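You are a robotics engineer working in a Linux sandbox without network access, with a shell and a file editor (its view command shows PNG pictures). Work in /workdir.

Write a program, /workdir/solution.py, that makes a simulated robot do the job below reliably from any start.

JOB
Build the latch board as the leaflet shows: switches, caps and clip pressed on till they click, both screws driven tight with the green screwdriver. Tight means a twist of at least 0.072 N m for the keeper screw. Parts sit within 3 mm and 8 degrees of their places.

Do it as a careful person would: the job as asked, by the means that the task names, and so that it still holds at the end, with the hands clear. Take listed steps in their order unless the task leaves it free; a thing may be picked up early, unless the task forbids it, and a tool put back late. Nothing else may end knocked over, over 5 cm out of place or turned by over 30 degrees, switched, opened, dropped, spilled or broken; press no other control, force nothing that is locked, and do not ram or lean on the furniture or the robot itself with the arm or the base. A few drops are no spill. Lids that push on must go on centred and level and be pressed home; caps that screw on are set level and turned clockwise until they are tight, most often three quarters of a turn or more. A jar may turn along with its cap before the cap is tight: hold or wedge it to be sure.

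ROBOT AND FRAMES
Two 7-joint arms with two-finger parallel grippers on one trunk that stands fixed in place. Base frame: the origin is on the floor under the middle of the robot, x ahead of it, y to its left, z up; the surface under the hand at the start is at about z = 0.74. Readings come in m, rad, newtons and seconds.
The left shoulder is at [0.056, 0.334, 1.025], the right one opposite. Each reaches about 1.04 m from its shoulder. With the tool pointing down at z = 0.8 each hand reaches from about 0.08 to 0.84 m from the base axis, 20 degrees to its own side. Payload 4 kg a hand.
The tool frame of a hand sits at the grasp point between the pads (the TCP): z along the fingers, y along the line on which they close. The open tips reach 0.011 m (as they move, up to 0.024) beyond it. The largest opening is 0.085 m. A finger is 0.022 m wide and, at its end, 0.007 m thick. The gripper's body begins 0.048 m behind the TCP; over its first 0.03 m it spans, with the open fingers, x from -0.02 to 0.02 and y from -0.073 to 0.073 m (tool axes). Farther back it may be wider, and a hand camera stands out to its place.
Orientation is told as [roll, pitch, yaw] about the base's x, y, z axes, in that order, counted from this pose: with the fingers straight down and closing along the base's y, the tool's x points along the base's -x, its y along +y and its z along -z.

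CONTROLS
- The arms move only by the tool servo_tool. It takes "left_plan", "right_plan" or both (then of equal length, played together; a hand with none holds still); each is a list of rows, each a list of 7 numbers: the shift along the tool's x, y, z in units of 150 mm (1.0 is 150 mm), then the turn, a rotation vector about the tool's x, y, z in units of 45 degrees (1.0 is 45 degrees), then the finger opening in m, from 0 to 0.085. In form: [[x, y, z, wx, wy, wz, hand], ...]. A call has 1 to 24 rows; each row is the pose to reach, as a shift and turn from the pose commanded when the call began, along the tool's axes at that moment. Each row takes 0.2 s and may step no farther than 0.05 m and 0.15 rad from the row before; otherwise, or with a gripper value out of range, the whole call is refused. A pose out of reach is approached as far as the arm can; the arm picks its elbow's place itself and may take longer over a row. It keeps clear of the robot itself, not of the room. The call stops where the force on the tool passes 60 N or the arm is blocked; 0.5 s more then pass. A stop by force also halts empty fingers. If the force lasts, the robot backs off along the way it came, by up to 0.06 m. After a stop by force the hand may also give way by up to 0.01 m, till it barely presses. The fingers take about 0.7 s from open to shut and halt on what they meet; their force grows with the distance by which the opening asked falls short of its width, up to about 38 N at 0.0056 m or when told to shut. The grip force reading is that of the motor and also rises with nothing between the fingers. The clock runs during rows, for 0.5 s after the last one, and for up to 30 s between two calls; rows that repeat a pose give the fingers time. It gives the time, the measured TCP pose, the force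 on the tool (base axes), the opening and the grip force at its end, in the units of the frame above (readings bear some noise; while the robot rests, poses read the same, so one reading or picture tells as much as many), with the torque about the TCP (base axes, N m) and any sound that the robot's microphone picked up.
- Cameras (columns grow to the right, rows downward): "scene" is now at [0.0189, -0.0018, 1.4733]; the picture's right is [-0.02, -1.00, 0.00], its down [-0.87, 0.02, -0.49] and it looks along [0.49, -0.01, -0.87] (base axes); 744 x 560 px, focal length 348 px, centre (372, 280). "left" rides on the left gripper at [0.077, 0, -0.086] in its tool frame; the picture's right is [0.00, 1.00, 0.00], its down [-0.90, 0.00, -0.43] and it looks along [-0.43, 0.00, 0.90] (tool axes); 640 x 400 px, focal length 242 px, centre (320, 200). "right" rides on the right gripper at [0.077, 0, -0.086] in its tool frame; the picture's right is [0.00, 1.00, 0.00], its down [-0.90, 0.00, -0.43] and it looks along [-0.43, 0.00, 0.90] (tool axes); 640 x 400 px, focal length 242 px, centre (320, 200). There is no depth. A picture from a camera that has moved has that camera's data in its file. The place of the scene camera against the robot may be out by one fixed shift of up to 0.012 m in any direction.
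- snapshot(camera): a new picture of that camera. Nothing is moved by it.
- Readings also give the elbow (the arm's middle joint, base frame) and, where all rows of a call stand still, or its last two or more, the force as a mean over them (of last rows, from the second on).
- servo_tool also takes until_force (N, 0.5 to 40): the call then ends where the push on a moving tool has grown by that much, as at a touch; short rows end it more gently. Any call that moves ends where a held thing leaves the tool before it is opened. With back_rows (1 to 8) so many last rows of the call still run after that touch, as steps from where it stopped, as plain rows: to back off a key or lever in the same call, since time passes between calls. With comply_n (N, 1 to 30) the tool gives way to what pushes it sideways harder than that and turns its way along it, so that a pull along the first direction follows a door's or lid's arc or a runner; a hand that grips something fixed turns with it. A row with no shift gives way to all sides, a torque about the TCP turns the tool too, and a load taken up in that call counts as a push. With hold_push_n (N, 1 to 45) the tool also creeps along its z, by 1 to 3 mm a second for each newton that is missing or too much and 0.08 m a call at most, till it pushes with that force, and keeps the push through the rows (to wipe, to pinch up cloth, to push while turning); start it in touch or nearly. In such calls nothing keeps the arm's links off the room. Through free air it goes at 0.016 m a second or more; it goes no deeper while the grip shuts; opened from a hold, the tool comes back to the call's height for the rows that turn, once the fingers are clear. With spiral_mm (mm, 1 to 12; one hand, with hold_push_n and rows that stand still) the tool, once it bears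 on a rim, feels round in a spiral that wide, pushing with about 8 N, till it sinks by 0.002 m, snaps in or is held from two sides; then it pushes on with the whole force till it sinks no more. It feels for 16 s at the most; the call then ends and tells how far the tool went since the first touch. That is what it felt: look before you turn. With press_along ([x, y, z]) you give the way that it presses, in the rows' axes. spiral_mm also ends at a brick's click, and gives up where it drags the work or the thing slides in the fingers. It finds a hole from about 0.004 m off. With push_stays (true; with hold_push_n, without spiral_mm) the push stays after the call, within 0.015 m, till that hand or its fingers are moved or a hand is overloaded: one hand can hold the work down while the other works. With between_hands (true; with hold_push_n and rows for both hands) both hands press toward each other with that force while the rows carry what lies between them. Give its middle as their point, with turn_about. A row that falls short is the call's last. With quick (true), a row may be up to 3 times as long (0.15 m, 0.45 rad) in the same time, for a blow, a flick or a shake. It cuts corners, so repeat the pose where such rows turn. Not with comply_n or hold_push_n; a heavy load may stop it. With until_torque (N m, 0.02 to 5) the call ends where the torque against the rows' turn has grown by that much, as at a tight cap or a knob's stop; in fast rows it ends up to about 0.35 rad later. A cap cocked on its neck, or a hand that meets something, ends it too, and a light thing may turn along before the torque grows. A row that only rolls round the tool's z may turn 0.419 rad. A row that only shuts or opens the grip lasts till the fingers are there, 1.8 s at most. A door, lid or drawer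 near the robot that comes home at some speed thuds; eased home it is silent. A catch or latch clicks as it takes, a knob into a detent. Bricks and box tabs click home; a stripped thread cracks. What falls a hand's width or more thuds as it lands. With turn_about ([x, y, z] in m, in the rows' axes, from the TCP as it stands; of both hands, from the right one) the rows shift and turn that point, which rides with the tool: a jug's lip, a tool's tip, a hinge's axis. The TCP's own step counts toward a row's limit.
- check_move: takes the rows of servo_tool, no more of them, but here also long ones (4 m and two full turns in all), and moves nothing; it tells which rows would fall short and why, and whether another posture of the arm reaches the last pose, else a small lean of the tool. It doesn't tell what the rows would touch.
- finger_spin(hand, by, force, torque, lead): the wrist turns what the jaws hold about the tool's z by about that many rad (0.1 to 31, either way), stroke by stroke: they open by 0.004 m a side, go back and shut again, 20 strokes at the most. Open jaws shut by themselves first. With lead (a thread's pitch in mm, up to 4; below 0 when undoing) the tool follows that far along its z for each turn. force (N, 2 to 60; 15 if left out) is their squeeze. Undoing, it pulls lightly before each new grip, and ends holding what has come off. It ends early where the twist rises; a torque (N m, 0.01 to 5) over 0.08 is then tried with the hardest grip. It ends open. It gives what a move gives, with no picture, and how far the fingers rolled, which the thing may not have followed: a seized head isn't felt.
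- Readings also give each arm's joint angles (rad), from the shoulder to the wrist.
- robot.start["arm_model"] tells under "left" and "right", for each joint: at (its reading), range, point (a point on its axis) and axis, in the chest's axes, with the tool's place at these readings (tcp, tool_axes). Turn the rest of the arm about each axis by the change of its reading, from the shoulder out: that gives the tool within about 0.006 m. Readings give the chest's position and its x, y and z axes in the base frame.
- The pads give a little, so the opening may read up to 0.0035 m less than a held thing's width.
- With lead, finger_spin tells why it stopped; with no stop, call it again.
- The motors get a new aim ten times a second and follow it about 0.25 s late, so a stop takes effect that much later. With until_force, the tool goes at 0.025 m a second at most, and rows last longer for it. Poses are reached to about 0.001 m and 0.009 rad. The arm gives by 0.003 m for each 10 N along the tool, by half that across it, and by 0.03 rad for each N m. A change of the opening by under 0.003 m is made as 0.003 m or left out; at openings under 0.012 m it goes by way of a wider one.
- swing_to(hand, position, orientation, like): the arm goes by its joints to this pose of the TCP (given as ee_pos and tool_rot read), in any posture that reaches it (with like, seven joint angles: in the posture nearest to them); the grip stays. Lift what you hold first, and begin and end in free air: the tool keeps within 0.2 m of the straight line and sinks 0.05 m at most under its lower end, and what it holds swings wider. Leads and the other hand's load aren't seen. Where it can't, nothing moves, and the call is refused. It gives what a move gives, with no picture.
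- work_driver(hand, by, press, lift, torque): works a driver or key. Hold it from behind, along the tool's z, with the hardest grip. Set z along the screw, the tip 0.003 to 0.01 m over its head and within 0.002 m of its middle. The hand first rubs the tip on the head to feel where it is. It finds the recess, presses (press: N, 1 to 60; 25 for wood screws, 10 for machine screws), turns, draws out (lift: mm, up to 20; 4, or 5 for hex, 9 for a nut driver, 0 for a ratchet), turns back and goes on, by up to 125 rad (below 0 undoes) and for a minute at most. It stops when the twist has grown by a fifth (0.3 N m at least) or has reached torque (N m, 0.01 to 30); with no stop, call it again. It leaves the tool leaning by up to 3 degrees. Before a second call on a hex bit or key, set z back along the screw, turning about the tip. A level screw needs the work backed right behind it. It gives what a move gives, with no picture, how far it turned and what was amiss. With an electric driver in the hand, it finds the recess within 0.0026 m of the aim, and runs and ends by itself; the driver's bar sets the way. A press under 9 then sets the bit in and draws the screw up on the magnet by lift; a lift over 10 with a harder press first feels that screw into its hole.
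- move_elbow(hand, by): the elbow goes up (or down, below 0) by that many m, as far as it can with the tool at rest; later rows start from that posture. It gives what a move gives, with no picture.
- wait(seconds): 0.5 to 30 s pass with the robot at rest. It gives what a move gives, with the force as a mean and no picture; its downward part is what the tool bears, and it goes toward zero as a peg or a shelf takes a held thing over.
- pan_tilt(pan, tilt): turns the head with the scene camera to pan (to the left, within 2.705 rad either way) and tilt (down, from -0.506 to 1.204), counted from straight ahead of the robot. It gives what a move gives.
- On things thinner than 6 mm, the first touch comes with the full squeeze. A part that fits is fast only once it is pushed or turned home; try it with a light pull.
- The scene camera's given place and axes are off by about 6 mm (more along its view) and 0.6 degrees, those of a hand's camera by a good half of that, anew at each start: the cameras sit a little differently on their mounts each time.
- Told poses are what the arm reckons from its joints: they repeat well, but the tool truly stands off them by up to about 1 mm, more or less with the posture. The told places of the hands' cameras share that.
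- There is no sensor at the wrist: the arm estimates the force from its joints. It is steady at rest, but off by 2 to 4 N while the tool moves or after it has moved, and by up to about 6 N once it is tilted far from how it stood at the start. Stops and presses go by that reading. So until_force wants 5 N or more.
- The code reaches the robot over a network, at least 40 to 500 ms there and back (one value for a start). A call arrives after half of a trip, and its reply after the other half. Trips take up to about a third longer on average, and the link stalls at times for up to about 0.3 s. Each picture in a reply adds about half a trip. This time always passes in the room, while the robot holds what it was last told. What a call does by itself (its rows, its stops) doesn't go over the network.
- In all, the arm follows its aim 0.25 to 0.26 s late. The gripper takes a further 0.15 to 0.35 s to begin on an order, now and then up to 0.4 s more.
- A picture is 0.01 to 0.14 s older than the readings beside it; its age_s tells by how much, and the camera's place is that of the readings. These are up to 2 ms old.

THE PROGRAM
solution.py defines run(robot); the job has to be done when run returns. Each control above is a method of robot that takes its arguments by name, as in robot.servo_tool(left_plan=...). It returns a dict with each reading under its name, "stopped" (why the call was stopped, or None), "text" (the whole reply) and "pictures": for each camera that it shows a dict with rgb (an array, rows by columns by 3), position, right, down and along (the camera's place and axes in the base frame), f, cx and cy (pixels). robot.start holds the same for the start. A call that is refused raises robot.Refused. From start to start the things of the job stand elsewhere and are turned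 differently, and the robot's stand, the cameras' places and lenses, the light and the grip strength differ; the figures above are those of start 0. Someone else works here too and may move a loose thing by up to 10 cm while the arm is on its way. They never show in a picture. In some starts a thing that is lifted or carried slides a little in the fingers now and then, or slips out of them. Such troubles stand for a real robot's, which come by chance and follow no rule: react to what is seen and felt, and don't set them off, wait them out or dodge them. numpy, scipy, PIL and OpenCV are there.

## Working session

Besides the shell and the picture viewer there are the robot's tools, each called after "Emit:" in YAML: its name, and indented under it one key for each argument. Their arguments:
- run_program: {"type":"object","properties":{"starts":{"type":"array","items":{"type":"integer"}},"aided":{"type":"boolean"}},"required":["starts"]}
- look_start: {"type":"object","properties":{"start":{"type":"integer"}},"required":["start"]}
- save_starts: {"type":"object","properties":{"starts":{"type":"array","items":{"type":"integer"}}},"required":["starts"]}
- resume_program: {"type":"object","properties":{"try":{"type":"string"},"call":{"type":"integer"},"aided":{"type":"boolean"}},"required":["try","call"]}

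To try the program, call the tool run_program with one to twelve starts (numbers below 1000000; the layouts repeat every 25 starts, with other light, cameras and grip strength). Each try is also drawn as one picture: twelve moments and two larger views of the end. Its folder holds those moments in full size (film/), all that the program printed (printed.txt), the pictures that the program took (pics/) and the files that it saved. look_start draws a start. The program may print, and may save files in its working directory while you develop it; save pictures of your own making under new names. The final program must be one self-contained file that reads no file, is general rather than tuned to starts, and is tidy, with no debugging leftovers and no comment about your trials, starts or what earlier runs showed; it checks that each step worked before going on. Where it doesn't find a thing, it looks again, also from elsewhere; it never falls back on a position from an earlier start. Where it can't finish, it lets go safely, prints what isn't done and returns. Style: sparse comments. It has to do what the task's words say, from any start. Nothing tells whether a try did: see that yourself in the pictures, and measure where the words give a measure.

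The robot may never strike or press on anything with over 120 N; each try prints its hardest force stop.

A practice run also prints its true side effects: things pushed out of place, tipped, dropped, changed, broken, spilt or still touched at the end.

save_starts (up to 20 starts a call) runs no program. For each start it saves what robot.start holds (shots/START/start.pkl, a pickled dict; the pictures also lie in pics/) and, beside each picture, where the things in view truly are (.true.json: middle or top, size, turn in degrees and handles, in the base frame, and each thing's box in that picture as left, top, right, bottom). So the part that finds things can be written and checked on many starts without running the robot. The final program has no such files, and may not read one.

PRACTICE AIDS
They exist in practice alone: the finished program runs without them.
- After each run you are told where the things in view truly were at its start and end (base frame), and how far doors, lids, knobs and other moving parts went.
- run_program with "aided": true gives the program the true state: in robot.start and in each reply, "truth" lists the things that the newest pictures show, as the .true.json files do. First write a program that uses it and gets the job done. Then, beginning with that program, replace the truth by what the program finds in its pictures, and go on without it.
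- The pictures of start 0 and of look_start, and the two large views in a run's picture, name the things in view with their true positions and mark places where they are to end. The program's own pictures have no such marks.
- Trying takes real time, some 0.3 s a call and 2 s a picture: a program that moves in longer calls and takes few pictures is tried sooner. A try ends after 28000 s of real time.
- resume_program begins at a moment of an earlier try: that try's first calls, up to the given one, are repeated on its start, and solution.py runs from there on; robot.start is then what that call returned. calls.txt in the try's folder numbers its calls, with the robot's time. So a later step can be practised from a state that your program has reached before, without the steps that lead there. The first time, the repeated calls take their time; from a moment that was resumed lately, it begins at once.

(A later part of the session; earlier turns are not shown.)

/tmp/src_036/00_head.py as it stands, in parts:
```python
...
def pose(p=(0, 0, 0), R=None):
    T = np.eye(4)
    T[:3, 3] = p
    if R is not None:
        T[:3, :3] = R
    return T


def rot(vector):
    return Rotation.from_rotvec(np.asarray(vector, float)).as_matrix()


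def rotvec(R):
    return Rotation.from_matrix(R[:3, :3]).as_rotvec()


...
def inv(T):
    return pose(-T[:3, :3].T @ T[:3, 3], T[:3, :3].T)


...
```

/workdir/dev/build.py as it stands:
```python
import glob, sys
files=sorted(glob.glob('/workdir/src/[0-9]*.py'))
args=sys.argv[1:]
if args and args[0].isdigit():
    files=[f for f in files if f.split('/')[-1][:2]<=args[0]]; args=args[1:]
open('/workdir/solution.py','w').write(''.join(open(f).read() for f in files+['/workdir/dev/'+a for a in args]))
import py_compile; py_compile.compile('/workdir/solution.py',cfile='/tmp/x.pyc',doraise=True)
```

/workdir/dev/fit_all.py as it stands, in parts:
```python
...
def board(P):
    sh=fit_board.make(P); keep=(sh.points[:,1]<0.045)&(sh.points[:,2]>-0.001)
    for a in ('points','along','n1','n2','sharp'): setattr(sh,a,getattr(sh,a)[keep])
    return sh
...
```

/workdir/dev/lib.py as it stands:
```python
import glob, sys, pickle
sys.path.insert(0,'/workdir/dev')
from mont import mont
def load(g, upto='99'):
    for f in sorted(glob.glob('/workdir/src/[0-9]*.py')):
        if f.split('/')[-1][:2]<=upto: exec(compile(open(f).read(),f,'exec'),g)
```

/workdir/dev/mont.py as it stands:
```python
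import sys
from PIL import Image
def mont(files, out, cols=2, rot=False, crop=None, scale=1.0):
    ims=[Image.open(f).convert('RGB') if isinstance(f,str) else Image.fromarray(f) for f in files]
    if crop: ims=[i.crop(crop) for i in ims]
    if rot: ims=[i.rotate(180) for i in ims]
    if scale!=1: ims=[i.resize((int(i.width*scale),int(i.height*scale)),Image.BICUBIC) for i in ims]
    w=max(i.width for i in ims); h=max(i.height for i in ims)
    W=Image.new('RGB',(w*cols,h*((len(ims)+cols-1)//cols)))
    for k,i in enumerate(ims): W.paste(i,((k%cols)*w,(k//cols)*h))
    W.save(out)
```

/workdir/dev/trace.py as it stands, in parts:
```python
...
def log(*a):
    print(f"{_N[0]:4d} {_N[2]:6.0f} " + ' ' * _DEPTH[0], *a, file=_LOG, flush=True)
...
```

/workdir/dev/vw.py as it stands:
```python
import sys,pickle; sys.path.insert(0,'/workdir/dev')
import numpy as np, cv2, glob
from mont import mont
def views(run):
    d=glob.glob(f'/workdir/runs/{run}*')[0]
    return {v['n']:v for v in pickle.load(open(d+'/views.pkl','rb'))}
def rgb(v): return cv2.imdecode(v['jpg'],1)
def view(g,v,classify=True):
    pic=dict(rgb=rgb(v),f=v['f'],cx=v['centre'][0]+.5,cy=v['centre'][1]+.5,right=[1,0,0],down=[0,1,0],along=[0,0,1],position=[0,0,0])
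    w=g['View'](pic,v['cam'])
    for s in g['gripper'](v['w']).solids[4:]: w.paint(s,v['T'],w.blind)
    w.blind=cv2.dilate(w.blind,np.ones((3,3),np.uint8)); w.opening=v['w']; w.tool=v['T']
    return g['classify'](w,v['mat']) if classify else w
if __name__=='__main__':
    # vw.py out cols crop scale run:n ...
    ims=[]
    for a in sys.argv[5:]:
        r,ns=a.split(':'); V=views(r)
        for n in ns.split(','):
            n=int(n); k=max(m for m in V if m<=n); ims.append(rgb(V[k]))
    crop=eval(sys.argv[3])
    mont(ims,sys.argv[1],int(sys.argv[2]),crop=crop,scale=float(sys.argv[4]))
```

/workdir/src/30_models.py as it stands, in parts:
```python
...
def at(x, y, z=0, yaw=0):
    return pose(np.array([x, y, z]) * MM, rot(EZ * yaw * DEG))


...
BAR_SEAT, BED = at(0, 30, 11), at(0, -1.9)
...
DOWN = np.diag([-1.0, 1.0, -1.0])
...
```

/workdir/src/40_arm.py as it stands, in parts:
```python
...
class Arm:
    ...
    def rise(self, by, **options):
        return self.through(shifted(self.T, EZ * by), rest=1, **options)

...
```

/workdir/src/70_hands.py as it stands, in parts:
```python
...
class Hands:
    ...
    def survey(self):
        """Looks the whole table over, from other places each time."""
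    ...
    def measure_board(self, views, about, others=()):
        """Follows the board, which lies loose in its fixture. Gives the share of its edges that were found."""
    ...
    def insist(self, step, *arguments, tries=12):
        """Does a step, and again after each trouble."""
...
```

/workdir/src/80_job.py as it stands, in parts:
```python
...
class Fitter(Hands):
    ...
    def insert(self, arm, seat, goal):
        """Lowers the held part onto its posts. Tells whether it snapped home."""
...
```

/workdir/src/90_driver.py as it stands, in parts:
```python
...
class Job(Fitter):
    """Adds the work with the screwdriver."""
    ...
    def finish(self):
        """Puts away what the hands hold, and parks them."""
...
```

```bash
cd /workdir; tail -2 runs/036_start14/calls.txt; tail -2 runs/036_start15/calls.txt; for s in 13 14 15; do grep -E "install  <keeper bar" -A30 runs/036_start$s/log.txt | grep -E "insert " | head -4 | cut -c1-150; done; grep -n "drive  <screw 94" runs/036_start13/log.txt; grep -E "lose  <screwdriver" runs/036_start13/log.txt;  python - <<'E'
import sys; sys.path.insert(0,'dev')
from lib import *; load(globals())
from vw import *
import re
for run in ('036_start14','036_start15','036_start13'):
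    L=open(f'runs/{run}/log.txt').read().split('\n'); i=max(k for k,l in enumerate(L) if 'insert ' in l and '<keeper bar' in l); arm={'L':'left','R':'right'}[L[i].split()[3]]
    n=int(next(l for l in L[i:] if '= insert' in l).split()[0])
    r=[r for k,r in pickle.load(open(f'runs/{run}/joints.pkl','rb')) if k<=n][-1]
    T=pose(r[arm+'_ee_pos'],Rotation.from_euler('xyz',r[arm+'_tool_rot']).as_matrix()@DOWN)
    V=views(run); B=V[min(k for k in V if k>n)]['board']; H=inv(B)@T
    print(run,arm,B[:3,3].round(4).tolist(),np.r_[H[:3,3],rotvec(H)].round(4).tolist())
E
```

```text
663 1276.7 s snapshot
664 1280.1 s servo_tool
882 1900.3 s snapshot
883 1905.7 s servo_tool
 675   1620   insert  L <keeper bar 0,30> [675.1 -80.5 762.5][  0.2  -0.1 -90.2]
 677   1622   !! insert Trouble the keeper bar slid in the fingers
 691   1656   insert  R <keeper bar 0,30> [675.1 -80.5 762.5][  0.2  -0.1 -90.2]
 695   1665   = insert False
 309    518   insert  R <keeper bar 0,30> [723.6 -80.6 761.2][  0.1  -0.1 -89.9]
 314    528   = insert False
 274    482   insert  R <keeper bar 0,30> [673.6 -78.8 761.9][  0.2   0.  -90. ]
 278    487   = insert False
 290    508   insert  L <screw -94,30> [672.9  15.6 775.1][  0.2   0.  -90. ]
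850: 967   2349  drive  <screw 94,30>
 801   1916  lose  <screwdriver r0 [ 464.6 -291.3] yaw60 s0.91>
1124   2783    lose  <screwdriver r0 [423.1   0. ] yaw0 s1.00>
1126   2786   lose  <screwdriver r0 [428.3  -1.2] yaw-0 s0.88>
1140   2820   lose  <screwdriver r0 [ 464.8 -291.7] yaw60 s0.84>
036_start14 right [0.6936, -0.0805, 0.7499] [0.0054, 0.0299, 0.038, -0.0019, -2.8815, -0.001]
036_start15 right [0.6436, -0.0789, 0.7506] [0.0091, 0.0306, 0.0382, -0.0003, -2.7954, -0.0002]
036_start13 right [0.6451, -0.0797, 0.7509] [-0.0001, 0.0301, 0.0366, 0.0052, 3.1347, -0.0019]
```

```bash
cd /workdir; cat > dev/r5.py <<'E'

def _run(robot):
    t = robot.start['time']; job = Job(robot)
    xy, h = ((693.6, -80.5), [0.0054, 0.0299, 0.038, -0.0019, -2.8815, -0.001]) if 1200 < t < 1400 else ((643.6, -78.9), [0.0091, 0.0306, 0.0382, -0.0003, -2.7954, -0.0002])
    for arm in job.arms: arm.rise(0.03)
    job.bench.seated = [(s.kind.shape, s.local) for s in job.seats]
    def find_board(views, bulky):
        b = job.bench; b.board = at(*xy, 750, -90); b.fixture = b.board @ inv(BED); job.measure_board(views, b.board[:3, 3])
    job.bench.find_board = find_board
    job.survey()
    job.seats[-3].arm, job.seats[-3].hand = job.arms[1], pose(h[:3], rot(h[3:]))
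    if t < 1000:
        job.insist(job.mark_driver)
        for s in job.seats[-2:]: job.insist(job.drive, s)
        job.insist(job.return_driver)
    job.insist(job.settle_board, tries=2)
    job.finish()
E
python dev/build.py trace.py r5.py; tail -5 dev/trace.py
```

```text
_run = run
def run(robot):
    try: _run(robot)
    except Exception: log(traceback.format_exc()); print(traceback.format_exc()[-150:])
    finally: log('end'); pickle.dump(_JOINTS, open('joints.pkl', 'wb')); pickle.dump(_VIEWS, open('views.pkl', 'wb'))
```

Emit:
resume_program:
  try: "036_start15"
  call: 321
  aided: true

```text
start 15: the program ran to its end; ended at 1257 s after 322 calls; force stops 0; side effects: none; picture: runs/037_start15/film.png
truly, at the start (base frame, m): cam lever middle [0.528, -0.092, 0.744], turned 177.0 degrees; cam lever middle [0.55, 0.082, 0.744], turned 45.0 degrees; latch slide middle [0.441, 0.136, 0.744], turned 131.0 degrees; return spring middle [0.526, -0.023, 0.745], turned 111.0 degrees; keeper bar middle [0.774, -0.156, 0.744], turned -105.0 degrees; black microswitch middle [0.656, 0.16, 0.745], turned -3.0 degrees; red microswitch middle [0.73, 0.094, 0.745], turned -57.0 degrees; grey microswitch middle [0.429, -0.06, 0.745], turned 178.0 degrees; push cap middle [0.495, 0.235, 0.745], turned -32.0 degrees; push cap middle [0.738, 0.048, 0.745], turned 12.0 degrees; push cap middle [0.563, -0.236, 0.745], turned -178.0 degrees; push cap middle [0.551, 0.156, 0.745], turned 165.0 degrees; wire clip middle [0.534, -0.19, 0.747], turned -20.0 degrees; keeper screw middle [0.488, -0.103, 0.743], turned 77.0 degrees; keeper screw middle [0.698, -0.247, 0.743], turned -107.0 degrees; screw rest middle [0.605, -0.295, 0.749], turned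 -90.0 degrees
truly, at the end (base frame, m): cam lever middle [0.648, -0.032, 0.754], turned -91.0 degrees; cam lever middle [0.647, -0.092, 0.754], turned -91.0 degrees; latch slide middle [0.604, -0.079, 0.754], turned -90.0 degrees; return spring middle [0.613, -0.164, 0.755], turned -90.0 degrees; keeper bar middle [0.673, -0.081, 0.765], turned -90.0 degrees; black microswitch middle [0.672, -0.026, 0.755], turned -90.0 degrees; red microswitch middle [0.672, -0.084, 0.755], turned -90.0 degrees; grey microswitch middle [0.672, -0.142, 0.755], turned -90.0 degrees; push cap middle [0.613, -0.115, 0.765], turned -129.0 degrees; push cap middle [0.643, -0.044, 0.765], turned -64.0 degrees; push cap middle [0.643, -0.104, 0.765], turned -33.0 degrees; push cap middle [0.613, -0.035, 0.765], turned -33.0 degrees; wire clip middle [0.643, -0.152, 0.759], turned -90.0 degrees; keeper screw middle [0.674, 0.014, 0.763], turned 19.0 degrees; green screwdriver middle [0.512, -0.34, 0.755], turned 93.0 degrees; seven keycap middle [0.545, 0.45, 0.746], turned -101.0 degrees
```

```bash
cd /workdir; awk '/ drive /{p=1} p' runs/037_start15/log.txt | grep -E "report|line_up|true_up|centre_bit|head_lean|riding|drive |withdraw|!!|torque grew|settle|sunk|until_force': 5" | cut -c1-170 | sed 's/  */ /g'; tail -12 runs/037_start15/printed.txt
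```

```text
 47 634 drive <screw -94,30>
 87 712 = centre_bit [ -0.1 -2.9 155.9] -> [ 0. -2.8 156.6]
 87 712 = centre_bit [ 0. -2.8 156.6] -> [ 0. -2.8 156.6]
 87 712 = true_up found None tip [ 0. -2.8 156.6] d[-0.1 -0. 1. ] r[ 0.1 -0.2 0. ]
 94 732 = riding None
 94 732 = head_lean [-1.1 -3.4 -0. ]
 95 732 = line_up tip [ 0. -2.8 156.6] head [672.7 15.3 778.5]
 98 739 . r 6 {'until_force': 5} [661.6 8.5 933.8] F [0. 0.8 0.3] Mz0.04 w28.8 stopped in row 5 (right hand): FORCE
 98 739 = sunk 0.000972
 100 748 = sunk 0.00437
 100 748 report 1 [ 1.8 -0.4 -4.4] False
 104 756 = line_up tip [ 0. -2. 156.7] head [672.1 15.4 778.7]
 107 760 . r 6 {'until_force': 5} [661.7 11.3 930.6] F [-0.3 -0.1 0.3] Mz0.20 w28.8 stopped in row 6 (right hand): FORCE
 107 760 = sunk 0.00438
 109 769 = sunk 0.00511
 109 769 report 2 [ 1.2 -0.2 -5.1] False
 113 778 = line_up tip [ 0. -1.7 156.7] head [672.1 15.5 778.7]
 116 782 . r 7 {'until_force': 5} [660.8 10.5 929.9] F [-0.3 -0.1 0.5] Mz0.10 w28.8 stopped in row 7 (right hand): FORCE
 116 782 = sunk 0.00504
 118 791 = sunk 0.00601
 118 791 report 3 [ 1.1 -0.3 -6. ] False
 122 800 = line_up tip [ 0. -1.7 156.7] head [672. 15.1 778.9]
 125 804 . r 7 {'until_force': 5} [661.4 10. 929.9] F [ 0.5 1.6 -1.1] Mz0.09 w28.8 stopped in row 7 (right hand): FORCE
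 125 804 = sunk 0.00522
 127 815 = sunk 0.0067
 127 815 report 4 [ 1.7 0.2 -6.7] False
 131 824 = line_up tip [ 0. -1.2 156.7] head [672.3 15.3 779. ]
 134 828 . r 8 {'until_force': 5} [661.7 9.7 928.6] F [-1.7 2.1 0.7] Mz0.00 w28.8 stopped in row 8 (right hand): FORCE
 134 828 = sunk 0.00663
 136 837 = sunk 0.00721
 136 837 report 5 [ 1.2 0. -7.2] False
 140 846 = line_up tip [ 0. -1.2 156.7] head [672.9 15.4 778.9]
 143 850 . r 8 {'until_force': 5} [661.5 10. 928.1] F [0.8 0.5 0.1] Mz0.15 w28.8 stopped in row 8 (right hand): FORCE
 143 850 = sunk 0.00701
 145 859 = sunk 0.00805
 145 859 report 6 [ 1.2 -0.3 -8. ] False
 149 868 = line_up tip [ 0. -1.2 156.7] head [672.5 15.5 779. ]
 152 873 . r 8 {'until_force': 5} [661.9 10.7 927.4] F [-0.3 -0.1 0.8] Mz0.18 w28.8 stopped in row 8 (right hand): FORCE
 152 873 = sunk 0.00778
 154 882 = sunk 0.00834
 154 882 report 7 [ 1.6 -0.2 -8.3] False
 158 890 = line_up tip [ 0. -0.9 156.7] head [672.4 15.3 779. ]
 161 895 . r 8 {'until_force': 5} [661.4 9.9 926.7] F [0.4 0.4 2.9] Mz0.21 w28.8 stopped in row 8 (right hand): FORCE
 161 895 = sunk 0.00853
 163 903 = sunk 0.0091
 163 903 report 8 [ 0.8 0.1 -9.1] False
 167 912 = line_up tip [ 0. -0.9 156.7] head [672.2 15.3 778.8]
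 170 917 . r 9 {'until_force': 5} [661.3 10.2 926.1] F [-1. 1. 1.3] Mz0.18 w28.8 stopped in row 9 (right hand): FORCE
 170 917 = sunk 0.00892
 171 920 . r 24 {'hold_push_n': 10, 'until_torque': 0.3} [663.1 9.5 925.9] F [0.5 0.8 0.4] Mz-0.01 w28.8 stopped in row 12 (right hand): the torque grew by the amo
 172 921 . r 11 {'hold_push_n': 10, 'until_torque': 0.22} [663.8 9.3 926.2] F [-1.3 1.2 1.4] Mz0.04 w28.8 stopped in row 4 (right hand): the torque grew by the a
 173 923 . r 11 {'hold_push_n': 10, 'until_torque': 0.22} [664.3 9.8 926.2] F [-0.1 0.9 1.6] Mz-0.02 w28.8 stopped in row 4 (right hand): the torque grew by the 
 173 923 = sunk 0.00897
 173 923 report 9 [ 1. -0.1 -9. ] True
 173 923 withdraw R <screw -94,30>
 177 930 = drive 
 177 930 drive <screw 94,30>
 186 949 = centre_bit [ -0.1 -0.7 156.1] -> [ 0.1 -0.8 156. ]
 186 949 = centre_bit [ 0.1 -0.8 156. ] -> [ 0.1 -0.9 156. ]
 186 949 = true_up found None tip [ 0.1 -0.9 156. ] d[ 0.1 0. -0.7] r[ 0.1 -0.2 -0.1]
 193 968 = riding None
 193 968 = head_lean [ 0. -0. 0.]
 194 968 = line_up tip [ 0.1 -0.5 156. ] head [ 672.7 -172.9 779. ]
 197 974 . r 6 {'until_force': 5} [ 673.6 -172.3 932.2] F [-1.5 -0.1 2.7] Mz0.17 w28.8 stopped in row 5 (right hand): FORCE
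 197 974 = sunk 0.00281
 199 982 . r 11 {'hold_push_n': 10, 'until_torque': 0.3} [ 672.7 -172.8 930.7] F [-1.3 -0.5 1.2] Mz0.18 w28.8 stopped in row 6 (right hand): the torque grew by the
 200 985 = sunk 0.00452
 200 985 report 1 [ 0.4 0.1 -4.5] False
 200 985 withdraw R <screw 94,30>
 205 997 = line_up tip [ 0.1 -0.4 156. ] head [ 672.7 -173.2 779. ]
 208 1001 . r 7 {'until_force': 5} [ 673.1 -172.7 930.7] F [ 1.1 -0.5 0. ] Mz0.15 w28.8 stopped in row 7 (right hand): FORCE
 208 1001 = sunk 0.0043
 210 1011 = sunk 0.0051
 210 1011 report 2 [ 0.1 0.3 -5.1] False
 214 1019 = line_up tip [ 0.1 -0.2 156. ] head [ 672.3 -173.3 779.1]
 217 1024 . r 7 {'until_force': 5} [ 672.1 -172.6 930.1] F [-1.9 1.2 1.3] Mz0.20 w28.8 stopped in row 7 (right hand): FORCE
 217 1024 = sunk 0.00498
 219 1032 = sunk 0.00578
 219 1032 report 3 [ 1.1 0.4 -5.8] False
 223 1040 = line_up tip [ 0.1 -0. 156. ] head [ 672.6 -173.1 779.1]
 226 1045 . r 7 {'until_force': 5} [ 672.5 -173.2 929.4] F [-0.6 -1. 1. ] Mz0.11 w28.8 stopped in row 7 (right hand): FORCE
 226 1045 = sunk 0.00571
 228 1054 = sunk 0.00641
 228 1054 report 4 [ 0.1 0.1 -6.4] False
 232 1062 = line_up tip [ 0.1 -0.4 156. ] head [ 672.6 -173.2 779. ]
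 235 1066 . r 7 {'until_force': 5} [ 672.9 -173.1 928.9] F [ 0.5 -0.9 1.6] Mz0.22 w28.8 stopped in row 6 (right hand): FORCE
 235 1066 = sunk 0.00606
 237 1075 = sunk 0.00676
 237 1075 report 5 [ 0.2 0.2 -6.8] False
 241 1083 = line_up tip [ 0.1 -0.2 156. ] head [ 672.5 -173. 779.1]
 244 1088 . r 7 {'until_force': 5} [ 672.9 -173. 928.2] F [-0.2 -0.3 -0.2] Mz0.12 w28.8 stopped in row 7 (right hand): FORCE
 244 1088 = sunk 0.00693
 246 1096 = sunk 0.00763
 246 1096 report 6 [ 0.4 -0. -7.6] False
 250 1105 = line_up tip [ 0.1 -0. 156. ] head [ 672.4 -173.3 779.2]
 253 1109 . r 8 {'until_force': 5} [ 672.8 -172.9 927.6] F [-0.2 -0.8 0.7] Mz0.15 w28.8 stopped in row 7 (right hand): FORCE
 253 1109 = sunk 0.00754
 255 1118 = sunk 0.00814
 255 1118 report 7 [ 0.4 0.3 -8.1] False
 259 1126 = line_up tip [ 0.1 -0. 156. ] head [ 672.6 -173.5 779.1]
 262 1131 . r 8 {'until_force': 5} [ 672.8 -173.6 927.7] F [-1. -0.2 -1.7] Mz0.16 w28.8 stopped in row 7 (right hand): FORCE
 262 1131 = sunk 0.00739
 264 1140 = sunk 0.00889
 264 1140 report 8 [ 0.4 0.1 -8.9] False
 268 1148 = line_up tip [ 0.1 0.3 156. ] head [ 672.5 -173.3 779. ]
 271 1153 . r 8 {'until_force': 5} [ 672.6 -173.3 927.3] F [-0.3 1.1 -0.6] Mz0.11 w28.8 stopped in row 8 (right hand): FORCE
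 271 1153 = sunk 0.00772
 272 1155 . r 24 {'hold_push_n': 10, 'until_torque': 0.3} [ 672.5 -173. 926.2] F [-2.5 0.2 1.1] Mz0.23 w28.8 stopped in row 8 (right hand): the torque grew by the
 273 1156 . r 11 {'hold_push_n': 10, 'until_torque': 0.22} [ 672.3 -172.6 926.2] F [-0.2 1. 0.1] Mz0.17 w28.8 stopped in row 4 (right hand): the torque grew by th
 274 1158 . r 11 {'hold_push_n': 10, 'until_torque': 0.22} [ 672.5 -172.9 926.2] F [-0.4 0.1 -0.3] Mz0.19 w28.8 stopped in row 4 (right hand): the torque grew by th
 274 1158 = sunk 0.00882
 274 1158 report 9 [ 0.1 0. -8.8] True
 274 1158 withdraw R <screw 94,30>
 278 1165 = drive 
 316 1240 settle_board 
 321 1252 = riding None
 321 1252 = settle_board 0.713
```

Emit:
resume_program:
  try: "036_start14"
  call: 664
  aided: true

```text
start 14: the program ran to its end; ended at 1392 s after 61 calls; force stops 0; side effects: none; picture: runs/038_start14/film.png
truly, at the start (base frame, m): cam lever middle [0.494, 0.074, 0.744], turned -157.0 degrees; cam lever middle [0.568, -0.072, 0.744], turned -23.0 degrees; latch slide middle [0.444, -0.097, 0.744], turned 149.0 degrees; return spring middle [0.59, -0.141, 0.745], turned -156.0 degrees; keeper bar middle [0.739, -0.34, 0.744], turned -76.0 degrees; black microswitch middle [0.448, -0.005, 0.745], turned -66.0 degrees; red microswitch middle [0.584, 0.109, 0.745], turned -140.0 degrees; grey microswitch middle [0.623, 0.226, 0.745], turned 112.0 degrees; push cap middle [0.543, 0.05, 0.745], turned -151.0 degrees; push cap middle [0.762, 0.168, 0.745], turned 64.0 degrees; push cap middle [0.85, 0.14, 0.745], turned -5.0 degrees; push cap middle [0.83, -0.076, 0.745], turned -175.0 degrees; wire clip middle [0.716, 0.1, 0.747], turned 54.0 degrees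; keeper screw middle [0.588, -0.235, 0.743], turned 112.0 degrees; two keycap middle [0.595, 0.334, 0.746], turned -87.0 degrees; green screwdriver middle [0.517, -0.282, 0.755], turned 78.0 degrees
truly, at the end (base frame, m): cam lever middle [0.697, -0.091, 0.754], turned -90.0 degrees; cam lever middle [0.698, -0.031, 0.754], turned -91.0 degrees; latch slide middle [0.655, -0.079, 0.754], turned -90.0 degrees; keeper bar middle [0.723, -0.08, 0.765], turned 90.0 degrees; black microswitch middle [0.722, -0.025, 0.755], turned -90.0 degrees; red microswitch middle [0.722, -0.083, 0.755], turned -90.0 degrees; push cap middle [0.664, -0.034, 0.765], turned 31.0 degrees; push cap middle [0.694, -0.043, 0.765], turned 117.0 degrees; keeper screw middle [0.724, 0.015, 0.763], turned -17.0 degrees; green screwdriver middle [0.518, -0.283, 0.755], turned 77.0 degrees; seven keycap middle [0.595, 0.45, 0.746], turned -101.0 degrees; start keycap middle [0.595, 0.392, 0.746], turned -94.0 degrees; two keycap middle [0.595, 0.334, 0.746], turned -87.0 degrees; four keycap middle [0.653, 0.45, 0.746], turned -80.0 degrees; nine keycap middle [0.653, 0.392, 0.746], turned -96.0 degrees; zero keycap middle [0.653, 0.334, 0.746], turned -89.0 degrees
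```

```bash
cd /workdir; awk '/settle_board/{p=1} p' runs/038_start14/log.txt | cut -c1-220 | sed 's/  */ /g'; tail -12 runs/038_start14/printed.txt; ls -la --time-style=full-iso runs/037_start15 runs/038_start14 | cut -c30-; uptime
```

```text
 44 1338 settle_board 
 44 1338 inspect [695.5 -80.5 750. ] 0.2
 46 1350 = inspect pic46
 46 1350 inspect [695.5 -80.5 750. ] 0.2 (pic46)
 48 1354 = inspect pic48
 48 1354 = riding [693.1 -81.4 752.7][ -0.9 -1. -90.1]
 48 1354 drag_bar R [722.9 -86.1 790.8][-120.2 -119.9 -14.5] [722.4 -85.6 788. ][-119.4 -119.3 -15.7]
 50 1360 . r 12 {'until_force': 6} [722.5 -85.5 790.5] F [ 1.3 -1.2 -1.3] Mz0.05 w24.0 
 52 1365 . r 9 {'until_force': 10} [722.6 -85.7 790.4] F [1.9 1.2 2. ] Mz0.14 w12.5 
 53 1376 . r 3 {'hold_push_n': 8, 'spiral_mm': 3} [722.7 -83.7 787.6] F [-1. -0.8 -1.1] Mz0.25 w12.5 the right tool went since the first touch: [0.0002, 0.0019, -0.0028] | stopped in row 3 (right hand): it sank and
 55 1379 inspect [695.5 -80.5 750. ] 0.2
 57 1382 = inspect pic57
 57 1382 inspect [695.5 -80.5 750. ] 0.2 (pic57)
 59 1386 = inspect pic59
 59 1386 = riding None
 59 1386 = measure_board (pic57 pic59) found 0.566 d[1. 0.8 0.1] r[0. 0. 0.1]
 59 1386 = settle_board 0.566
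 59 1386 finish 
 59 1386 recover 
 61 1392 end


 4096 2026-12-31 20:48:35.168078683 +0000 .
 4096 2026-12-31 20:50:02.996082387 +0000 ..
14429 1970-01-01 00:00:00.000000000 +0000 calls.txt
 4096 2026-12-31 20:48:35.144078682 +0000 film
73245 1970-01-01 00:00:00.000000000 +0000 film.png
92698 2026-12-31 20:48:08.234448605 +0000 joints.pkl
20787 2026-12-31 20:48:08.232077547 +0000 log.txt
 4096 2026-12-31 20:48:04.532827467 +0000 pics
    0 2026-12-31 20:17:17.201546764 +0000 printed.txt
33041 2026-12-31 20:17:16.926691447 +0000 solution.py
67586 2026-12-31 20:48:08.240077547 +0000 views.pkl



4096 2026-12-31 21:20:38.612159810 +0000 .
4096 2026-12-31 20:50:02.996082387 +0000 ..
6373 1970-01-01 00:00:00.000000000 +0000 calls.txt
4096 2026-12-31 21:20:38.604159810 +0000 film
8954 1970-01-01 00:00:00.000000000 +0000 film.png
3300 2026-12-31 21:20:08.970362641 +0000 joints.pkl
1302 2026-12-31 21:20:08.968158560 +0000 log.txt
4096 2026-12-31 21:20:04.548486368 +0000 pics
   0 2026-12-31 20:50:03.274531748 +0000 printed.txt
3041 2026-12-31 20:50:02.999241981 +0000 solution.py
0732 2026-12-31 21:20:08.972158560 +0000 views.pkl
 21:20:56 up 1 day,  1:14,  0 users,  load average: 0.02, 0.02, 0.00
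```

```bash
cd /workdir; cat runs/036_start13/printed.txt | head -30; awk '/install  <clip/{p=1} /install  <keeper bar/{p=0} p' runs/036_start13/log.txt | grep -vE "measure_board|inspect" | sed 's/  */ /g' | cut -c1-190 | head -130
```

```text
trouble: the cap slid in the fingers
trouble: the spring was not on its seat
trouble: the fingers did not close on the spring as they should
trouble: the spring slipped out
trouble: the fingers missed the spring
trouble: the fingers missed the spring
trouble: the fingers missed the spring
trouble: the fingers missed the spring
trouble: the keeper bar slid in the fingers
trouble: the screw slipped out
 288 665 install <clip 72,0>
 288 665 take clip ..
 288 665 = find (<clip r1 [537.3 -20.2] yaw85 s0.88>)
 288 665 = plan <T R w14/26 lean30 roll0 st0.3 ->0 g[-1.5 0. 24.5]>
 290 669 = approach <clip r1 [536.2 -20.8] yaw85 s0.87>
 290 669 pick <clip r1 [536.2 -20.8] yaw85 s0.87> <T R w14/26 lean30 roll0 st0.2 ->0 g[-1.5 0. 24.5]>
 292 674 . r 6 {'until_force': 6} [538.2 -6.8 767.6] F [0.3 1.9 1.8] Mz0.01 w26.4 stopped in row 6 (right hand): FORCE
 295 678 = measure_hold pic295 ok True d[0.4 0.2 0.2] r[ 0. 0.4 -0. ]
 295 678 lay_down R [471. 0. 740.][ 0. 0. 135.] 0
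 297 685 . r 6 {'until_force': 6} [485.4 -14.1 761.7] F [ 1.2 1.8 -3.4] Mz0.25 w14.0 stopped in row 6 (right hand): FORCE
 300 690 = find (<clip r0 [471. 0.] yaw135 s0.87>)
 300 690 = plan <T R w14/26 lean0 roll0 st0.0 ->-1 g[ 0. 0. 16.3]>
 303 697 = approach <clip r0 [471.6 -0.2] yaw135 s0.83>
 303 697 pick <clip r0 [471.6 -0.2] yaw135 s0.83> <T R w14/26 lean0 roll0 st0.0 ->-1 g[ 0. 0. 16.3]>
 305 702 . r 6 {'until_force': 6} [471.5 1. 765.2] F [ 0.6 0.2 -1. ] Mz-0.09 w26.0 stopped in row 6 (right hand): FORCE
 307 706 = take <T R w14/26 lean0 roll0 st0.0 ->-1 g[ 0. 0. 16.3]>
 307 706 insert R <clip 72,0> [ 645.2 -152.8 751.4][ 0.1 -0. -90.2]
 309 711 = measure_hold pic309 ok True d[-0.5 -0.1 -0. ] r[ 0. 0. -0.8]
 311 714 . r 5 {'until_force': 6} [ 644.5 -153.1 777.6] F [ 0.4 -0.3 -0.6] Mz-0.03 w14.0 stopped in row 4 (right hand): FORCE
 312 717 . r 8 {'hold_push_n': 28} [ 645. -152.9 777.2] F [-11.3 -4.3 27.3] Mz-0.01 w14.0 
 313 718 = insert False
 316 722 = verify pic316 [ 0.1 -1. -0.3] r[-0.2 0.1 -0.7]
 316 722 press <clip 72,0>
 319 729 . r 6 {'until_force': 6} [ 645.4 -152.9 794.8] F [-0.1 -0.2 -0.1] Mz0.04 w0.0 stopped in row 6 (right hand): FORCE
 319 729 = touch 0.00142
 320 731 . r 8 {'hold_push_n': 30} [ 646.4 -152.8 792.5] F [-10.8 -4.3 29.8] Mz0.01 w0.0 
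 321 734 . r 8 {'hold_push_n': 38} [ 647.8 -152.5 791.9] F [-12.1 -5.4 37.9] Mz-0.03 w0.0 
 322 736 . r 8 {'hold_push_n': 45} [ 649.7 -152.3 792.4] F [-12.8 -4.9 45.5] Mz-0.06 w0.0 
 324 738 = verify pic324 [-0.1 -0.9 -0.3] r[-0.1 0.2 -0.2]
 324 738 install <spring 84,-30>
 324 738 take spring ..
 324 738 = find (<spring r0 [ 757. -337.] yaw-176 s0.96>)
 324 738 = plan <T R w10/22 lean5 roll0 st0.0 ->-1 g[-0. 0. 21.4]>
 326 743 = approach <spring r0 [ 753.5 -337.6] yaw-174 s0.87>
 326 743 pick <spring r0 [ 753.5 -337.6] yaw-174 s0.87> <T R w10/22 lean5 roll0 st0.0 ->-1 g[-0. 0. 21.4]>
 328 748 . r 5 {'until_force': 6} [ 752.1 -337.8 766.5] F [-1.3 -0.6 -0.6] Mz0.08 w22.0 stopped in row 5 (right hand): FORCE
 330 751 = take <T R w10/22 lean5 roll0 st0.0 ->-1 g[-0. 0. 21.4]>
 330 751 insert R <spring 84,-30> [ 615. -164.2 759.4][ 0.1 -0. -90.1]
 334 759 . r 4 {'until_force': 6} [ 615.3 -165.1 781. ] F [ 0.5 -0.1 -0.3] Mz0.00 w9.6 
 334 759 = insert False
 336 762 bed <spring 84,-30>
 339 767 . r 6 {'until_force': 6} [ 617.9 -164. 788.3] F [-0.3 0.2 -0.4] Mz-0.15 w0.0 stopped in row 6 (right hand): FORCE
 339 767 = touch 0.00268
 340 771 . r 17 {'hold_push_n': 7} [ 619.1 -163.1 788.1] F [ 0.7 -0.8 7. ] Mz-0.18 w0.0 
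 344 778 . r 6 {'until_force': 6} [ 616.3 -163.4 788.5] F [ 0.1 -0.2 -0.5] Mz0.04 w0.0 stopped in row 6 (right hand): FORCE
 344 778 = touch 0.00288
 345 782 . r 17 {'hold_push_n': 7} [ 618.6 -162.7 788. ] F [ 0. -0.6 6.9] Mz-0.08 w0.0 
 349 789 . r 6 {'until_force': 6} [ 616.6 -163. 788.3] F [ 1. -0.1 0.1] Mz-0.03 w0.0 stopped in row 6 (right hand): FORCE
 349 789 = touch 0.00268
 350 793 . r 17 {'hold_push_n': 7} [ 618.6 -161.5 788. ] F [0.9 0.2 6.4] Mz-0.17 w0.0 
 354 800 . r 6 {'until_force': 6} [ 615.8 -163.6 788.6] F [ 0.2 -0.2 -0.7] Mz-0.18 w0.0 stopped in row 5 (right hand): FORCE
 354 800 = touch 0.00298
 355 801 = bed False
 355 801 !! install Trouble the spring was not on its seat
 355 801 recover the spring was not on its seat
 355 801 install <spring 84,-30>
 355 801 take spring ..
 355 801 = find (<spring r0 [ 615.3 -164.2] yaw-90 s1.00>)
 355 801 = plan <T R w10/22 lean15 roll0 st0.0 ->-1 g[ 0. 0. 23.2]>
 357 804 = approach <spring r0 [ 618.2 -166.2] yaw-90 s0.88>
 357 804 pick <spring r0 [ 618.2 -166.2] yaw-90 s0.88> <T R w10/22 lean15 roll0 st0.0 ->-1 g[ 0. 0. 23.2]>
 359 809 . r 5 {'until_force': 6} [ 617.6 -171.9 778. ] F [-0.2 0. -1.9] Mz0.03 w22.0 
 361 813 !! pick Trouble the fingers did not close on the spring as they should
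 361 813 !! take Trouble the fingers did not close on the spring as they should
 361 813 !! install Trouble the fingers did not close on the spring as they should
 361 813 recover the fingers did not close on the spring as they should
 362 814 install <spring 84,-30>
 362 814 take spring ..
 362 814 = find (<spring r0 [ 618.2 -166.2] yaw-90 s0.88>)
 362 814 = plan <T R w10/22 lean5 roll0 st0.0 ->-1 g[ 0. 0. 21.4]>
 365 822 = approach <spring r0 [ 615.4 -165.7] yaw-91 s0.88>
 365 822 pick <spring r0 [ 615.4 -165.7] yaw-91 s0.88> <T R w10/22 lean5 roll0 st0.0 ->-1 g[ 0. 0. 21.4]>
 367 826 . r 5 {'until_force': 6} [ 614.8 -167.5 776.6] F [ 1.6 0.2 -1.4] Mz0.11 w22.0 
 369 830 = take <T R w10/22 lean5 roll0 st0.0 ->-1 g[ 0. 0. 21.4]>
 369 830 insert R <spring 84,-30> [ 615.3 -164.2 760. ][ 0.1 -0. -90.2]
 372 833 . r 2 [ 615.3 -164.9 791.3] F [ 0.7 1.3 -1.7] Mz-0.02 w0.0 stopped in row 1 (right hand): the held thing left the tool
 372 833 !! insert Dropped the spring slipped out
 372 833 !! install Dropped the spring slipped out
 372 833 recover the spring slipped out
 372 833 retrieve spring [ 615.3 -163. 740. ]
 372 833 search spring [ 615.3 -163. 740. ] (0.26 0.2)
 376 841 = search False
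 376 841 fish spring [ 615.3 -163. 740. ] ()
 387 874 = hull 42 mid [ 632.6 -154.5 754.7] size [ 4.3 13. 4.3] low 753.0
 395 892 = hull 3156 mid [ 634.5 -159.4 760.9] size [20. 26. 25.] low 753.0
 395 892 = pose [ 633. -159.1 756.9] tilt 7 
 395 892 = plan_pinch (R [ 634. -173.1 780.3][ 124.2 -130.3 -0. ] 0.0219)
 398 910 . r 14 {'until_force': 6} [ 634.1 -173.1 780.4] F [ 1.2 0.1 -1.8] Mz-0.06 w22.0 
 400 915 !! fish Trouble the fingers missed the spring
 400 915 !! retrieve Trouble the fingers missed the spring
 400 915 !! recover Trouble the fingers missed the spring
 400 915 recover the fingers missed the spring
 401 916 retrieve spring [ 615.3 -163. 740. ] () 3
 401 916 search spring [ 615.3 -163. 740. ] (0.26 0.2)
 405 924 = search False
 405 924 fish spring [ 615.3 -163. 740. ] ()
 414 946 = hull 177 mid [ 632.1 -156.7 758.7] size [13. 19.5 17.3] low 753.0
 423 970 = hull 3761 mid [ 631.9 -156.6 760.9] size [28. 22. 24.] low 753.0
 423 970 = pose [ 631.7 -156.6 756.8] tilt 16 
 423 970 = plan_pinch (R [ 632.2 -156.5 784.9][172.9 24.2 -30.5] 0.0338)
 426 984 . r 14 {'until_force': 6} [ 632.3 -156. 785.4] F [-0.3 -0.3 -1.6] Mz-0.15 w34.4 
 427 986 . r 4 [ 632.2 -156. 785.9] F [ 0.2 -1.7 0.2] Mz-0.14 w0.0 stopped in row 1 (right hand): the held thing left the tool
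 428 988 !! fish Trouble the fingers missed the spring
 428 988 !! retrieve Trouble the fingers missed the spring
 428 988 !! recover Trouble the fingers missed the spring
 428 988 recover the fingers missed the spring
 429 989 retrieve spring [ 615.3 -163. 740. ] () 2
 429 989 search spring [ 615.3 -163. 740. ] (0.26 0.2)
 435 1004 = search False
 435 1004 fish spring [ 615.3 -163. 740. ] ()
 444 1028 = hull 221 mid [ 628.2 -157. 760.1] size [ 8.7 19.5 15.2] low 753.0
 452 1046 = hull 2819 mid [ 628.4 -157.2 760.7] size [14. 25. 23.] low 753.0
 452 1046 = pose [ 627.8 -157.6 756.4] tilt 20 
 452 1046 = plan_pinch (R [ 626.6 -171.5 780. ][132.9 121.4 0. ] 0.0198)
 454 1058 . r 14 {'until_force': 6} [ 625.8 -171.4 779.5] F [ 0.9 -1.4 -0.3] Mz0.06 w20.0 
 456 1062 !! fish Trouble the fingers missed the spring
 456 1062 !! retrieve Trouble the fingers missed the spring
 456 1062 !! recover Trouble the fingers missed the spring
 456 1062 recover the fingers missed the spring
 457 1064 retrieve spring [ 615.3 -163. 740. ] () 1
 457 1064 search spring [ 615.3 -163. 740. ] (0.26 0.2)
 462 1076 = search False
 462 1076 fish spring [ 615.3 -163. 740. ] ()
 471 1100 = hull 134 mid [ 631.2 -161.6 760.4] size [10.8 15.2 21.7] low 753.0
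 479 1119 = hull 3415 mid [ 633.3 -156.6 761.3] size [21. 25. 26.] low 753.0
 479 1119 = pose [ 631.6 -154.7 756.8] tilt 4 
 479 1119 = plan_pinch (R [ 627.4 -168.3 780.1][155.1 91.4 0. ] 0.0236)
 481 1131 . r 14 {'until_force': 6} [ 627.1 -168.4 779.8] F [ 1.2 0. -1.9] Mz0.15 w24.0 
 483 1136 !! fish Trouble the fingers missed the spring
 483 1136 !! retrieve Trouble the fingers missed the spring
```

```bash
cd /workdir; cat src/62_strays.py; grep -n "snap" runs/036_start13/log.txt | sed 's/  */ /g' | cut -c1-160
```

```text
# ---------------------------------------------------------------- parts that lie anyhow

class Stray:
    """Looks for a part of one kind in views from all round, whatever it lies on. also: poses not to count."""

    def __init__(self, bench, kind, views, also=()):
        self.bench, self.kind, self.views, self.relief = bench, kind, views, bench.relief(clutter=False)
        self.known = [(shape, T) for shape, T, _ in bench.mounted()]
        self.skin = np.random.default_rng(0).permutation(kind.skin)[:200]
        self.codes = [self.code(view, [(kind.shape, T) for T in also]) for view in views]

    def code(self, view, also):
        """For each pixel: OWN where the part may show, HIDDEN where known things or the robot are, else BARE."""
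        kind, floors = self.kind, {BOARD.solids[0]: self.bench.board, FIXTURE.solids[0]: self.bench.fixture}
        covered, alike = np.zeros((2, *view.blind.shape), np.uint8)
        for shape, T in self.known + also + [(p.kind.shape, p.T) for p in self.bench.loose]:
            for solid in (s for s in shape.solids if s not in floors):
                view.paint(solid, T, covered)
                if shape is kind.shape or kind.tint in ("orange", "yellow") and shape in (BOARD, SWITCH):
                    view.paint(solid, T, alike)
        hidden, own = grown(covered | view.blind, 2), region(view, kind)
        rest = ~hidden
        for solid, T in floors.items():
            whole, top = np.zeros((2, *hidden.shape), np.uint8)
            view.paint(solid, T, whole)
            view.paint(Solid(solid.rings[[1, 1]] / MM), T, top)
            whole, top = grown(whole, 3) & rest, ~grown(top == 0, 3) & rest
            if top.sum() > 200:
                own[top] = (odd_pixels(view, top) & (own | (kind.tint == "plain")))[top]
            hidden, rest = hidden | whole & ~top, rest & ~whole
        if kind is SCREWDRIVER:
            own |= view.dark & grown(own, 60) & ~hidden
        if kind.shape is SWITCH:
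            hidden |= grown(own, 20) & grown(tinted(view, "orange wood yellow") & rest | tinted(view, "yellow"))
        own = grown(closed(own & ~(hidden if kind.tint == "plain" else grown(alike, 2)), 5))
        return np.where(own, OWN, HIDDEN * hidden)

    def at(self, points):
        """The codes that the views have for these points."""
        codes = np.full((len(self.views), *points.shape[:-1]), HIDDEN)
        for view, code, out in zip(self.views, self.codes, codes):
            uv = view.pixels(points)
            shown = view.shows(uv)
            out[shown] = code[tuple(np.rint(uv[shown]).astype(int).T[::-1])]
        return codes

    def hull(self, place, within):
        """Points throughout the thing near a place that is most like the part; None if there is none."""
        step, kind = max(within / 60, MM), self.kind
        grid = np.mgrid[-within:within:step, -within:within:step, 0:0.055:step].transpose(1, 2, 3, 0) + [*place[:2], TABLE]
        free = (grid[..., 2] > self.relief.fine[self.relief.index(grid)] + MM) & ~self.bench.big[self.bench.cell(grid)]
        codes = self.at(grid)
        solid = free & np.all(codes != BARE, 0) & (np.sum(codes == OWN, 0) >= 2)
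        labels, count = ndimage.label(ndimage.binary_opening(solid, np.ones((2, 2, 2))), np.ones((3, 3, 3)))
        fits = []
        for points in (grid[labels == label] for label in range(1, count + 1)):
            span = np.percentile(np.linalg.norm((points - points.mean(0))[:, :2], axis=1), 80)
            share = len(points) * step ** 3 / kind.volume
            if span < 1.2 * kind.radius + 0.002 and share > 0.25 and self.bench.ours(points.mean(0)):
                fits.append((abs(np.log(share / 2)) + 5 * dist(points.mean(0)[:2], place[:2]), points))
        return min(fits, key=lambda f: f[0])[1] if fits else None

    def agreement(self, poses):
        """How well the part, in each of these poses, keeps within the silhouettes and rests on what is under it."""
        points = self.skin @ np.swapaxes(poses[..., :3, :3], -1, -2) + poses[..., None, :3, 3]
        sunk = points[..., 2] < self.relief.fine[self.relief.index(points)] - MM
        return (np.array([-1, 1, 1, 0.7])[self.at(points)].mean(0) - 2 * sunk - 8 * (points[..., 2] - TABLE)).mean(-1)

    def settle(self, poses):
        """The few best poses that a random search finds from these."""
        kind, chance = self.kind, np.random.default_rng(0)
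        for size in np.geomspace(4, 0.5, 16):
            shifts, turns = chance.normal(size=(2, 40, 3)) * chance.random((40, 1)) * size * MM
            turns = turns * 1.3 / np.maximum([0.015, kind.radius, kind.radius], 0.015)
            steps = [pose(kind.middle + d, rot(w)) @ pose(-kind.middle) for d, w in zip(shifts, turns)]
            tried = poses[:, None] @ np.array(steps + [np.eye(4)])
            merit = self.agreement(tried)
            poses = tried[np.arange(len(poses)), merit.argmax(1)][np.argsort(-merit.max(1))[:6 if size > 1.5 else 4]]
        return poses

    def pose(self, hull):
        """The pose in which the part fills the hull, by its silhouettes and then by its edges."""
        kind, middle, fits = self.kind, hull.mean(0), []
        axis = np.linalg.svd((hull - middle)[:, :2], full_matrices=False)[2][0]
        yaws = np.arctan2(axis[1], axis[0]) + np.arange(0, 360, 180 if kind.radius > 0.05 else 30) * DEG
        spots = [tuple(np.rint(uv[view.shows(uv)]).astype(int).T[::-1]) for view in self.views for uv in [view.pixels(hull)]]

        def judged(T):
            found, freedom = 0, slack(2, [6, 0.12 / kind.radius, 0.12 / kind.radius])
            if kind not in SHINY:
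                T, found = fit(kind.shape, T, self.views, freedom, T[:3, :3], self.known)
            filled = [grown(view.cover(kind.shape, T), 2)[spot][code[spot] == OWN]
                      for view, code, spot in zip(self.views, self.codes, spots)]
            return 2 * found + self.agreement(T) + np.concatenate(filled).mean(), T
        for rest, period in kind.rests:
            starts = [pose(middle - 3 * MM * EZ, rot(EZ * yaw) @ rest[:3, :3]) @ pose(-kind.middle) for yaw in yaws]
            fits += map(judged, self.settle(np.array(starts if period else starts[:1])))
        for _ in range(0 if kind in SHINY else 2):
            T, body = max(fits, key=lambda f: f[0])[1], kind.shape.solids[0].corners.mean(0)
            turns = [EX * a * DEG for a in (0, -60, -30, 30, 60, 180)] + [EY * np.pi, EZ * np.pi]
            fits += [judged(shifted(T @ pose(body, rot(w)) @ pose(-body), -EZ * d * MM)) for w in turns for d in (0, 3)]
        return max(fits, key=lambda f: f[0])[1]
20: 61 119 . r 8 {'hold_push_n': 30} [675.8 -22.5 785.8] F [-13.6 -6.4 29.7] Mz-0.05 w0.0 heard: snap
49: 95 195 . r 8 {'hold_push_n': 30} [675.4 -79.9 785.9] F [-11.9 -4.8 29.4] Mz-0.08 w0.0 heard: snap
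84: 153 344 . l 8 {'hold_push_n': 30} [ 672.6 -140.4 786.3] F [-10.3 6.3 28.8] Mz0.08 w0.0 heard: snap
146: 213 499 . r 8 {'hold_push_n': 28} [644.5 -44.5 784.6] F [-8.7 -3.4 28. ] Mz-0.02 w13.6 heard: snap
186: 249 581 . r 8 {'hold_push_n': 28} [ 645. -104.3 784.4] F [-11.6 -3.5 27.7] Mz0.20 w13.6 heard: snap
202: 267 621 . l 8 {'hold_push_n': 28} [613.3 -35.7 783.1] F [-9.9 6.5 28.8] Mz0.09 w13.6 heard: snap
218: 284 660 . r 8 {'hold_push_n': 28} [ 615.1 -116.4 784.9] F [-10.7 -5.3 27.7] Mz-0.07 w13.6 heard: snap
```

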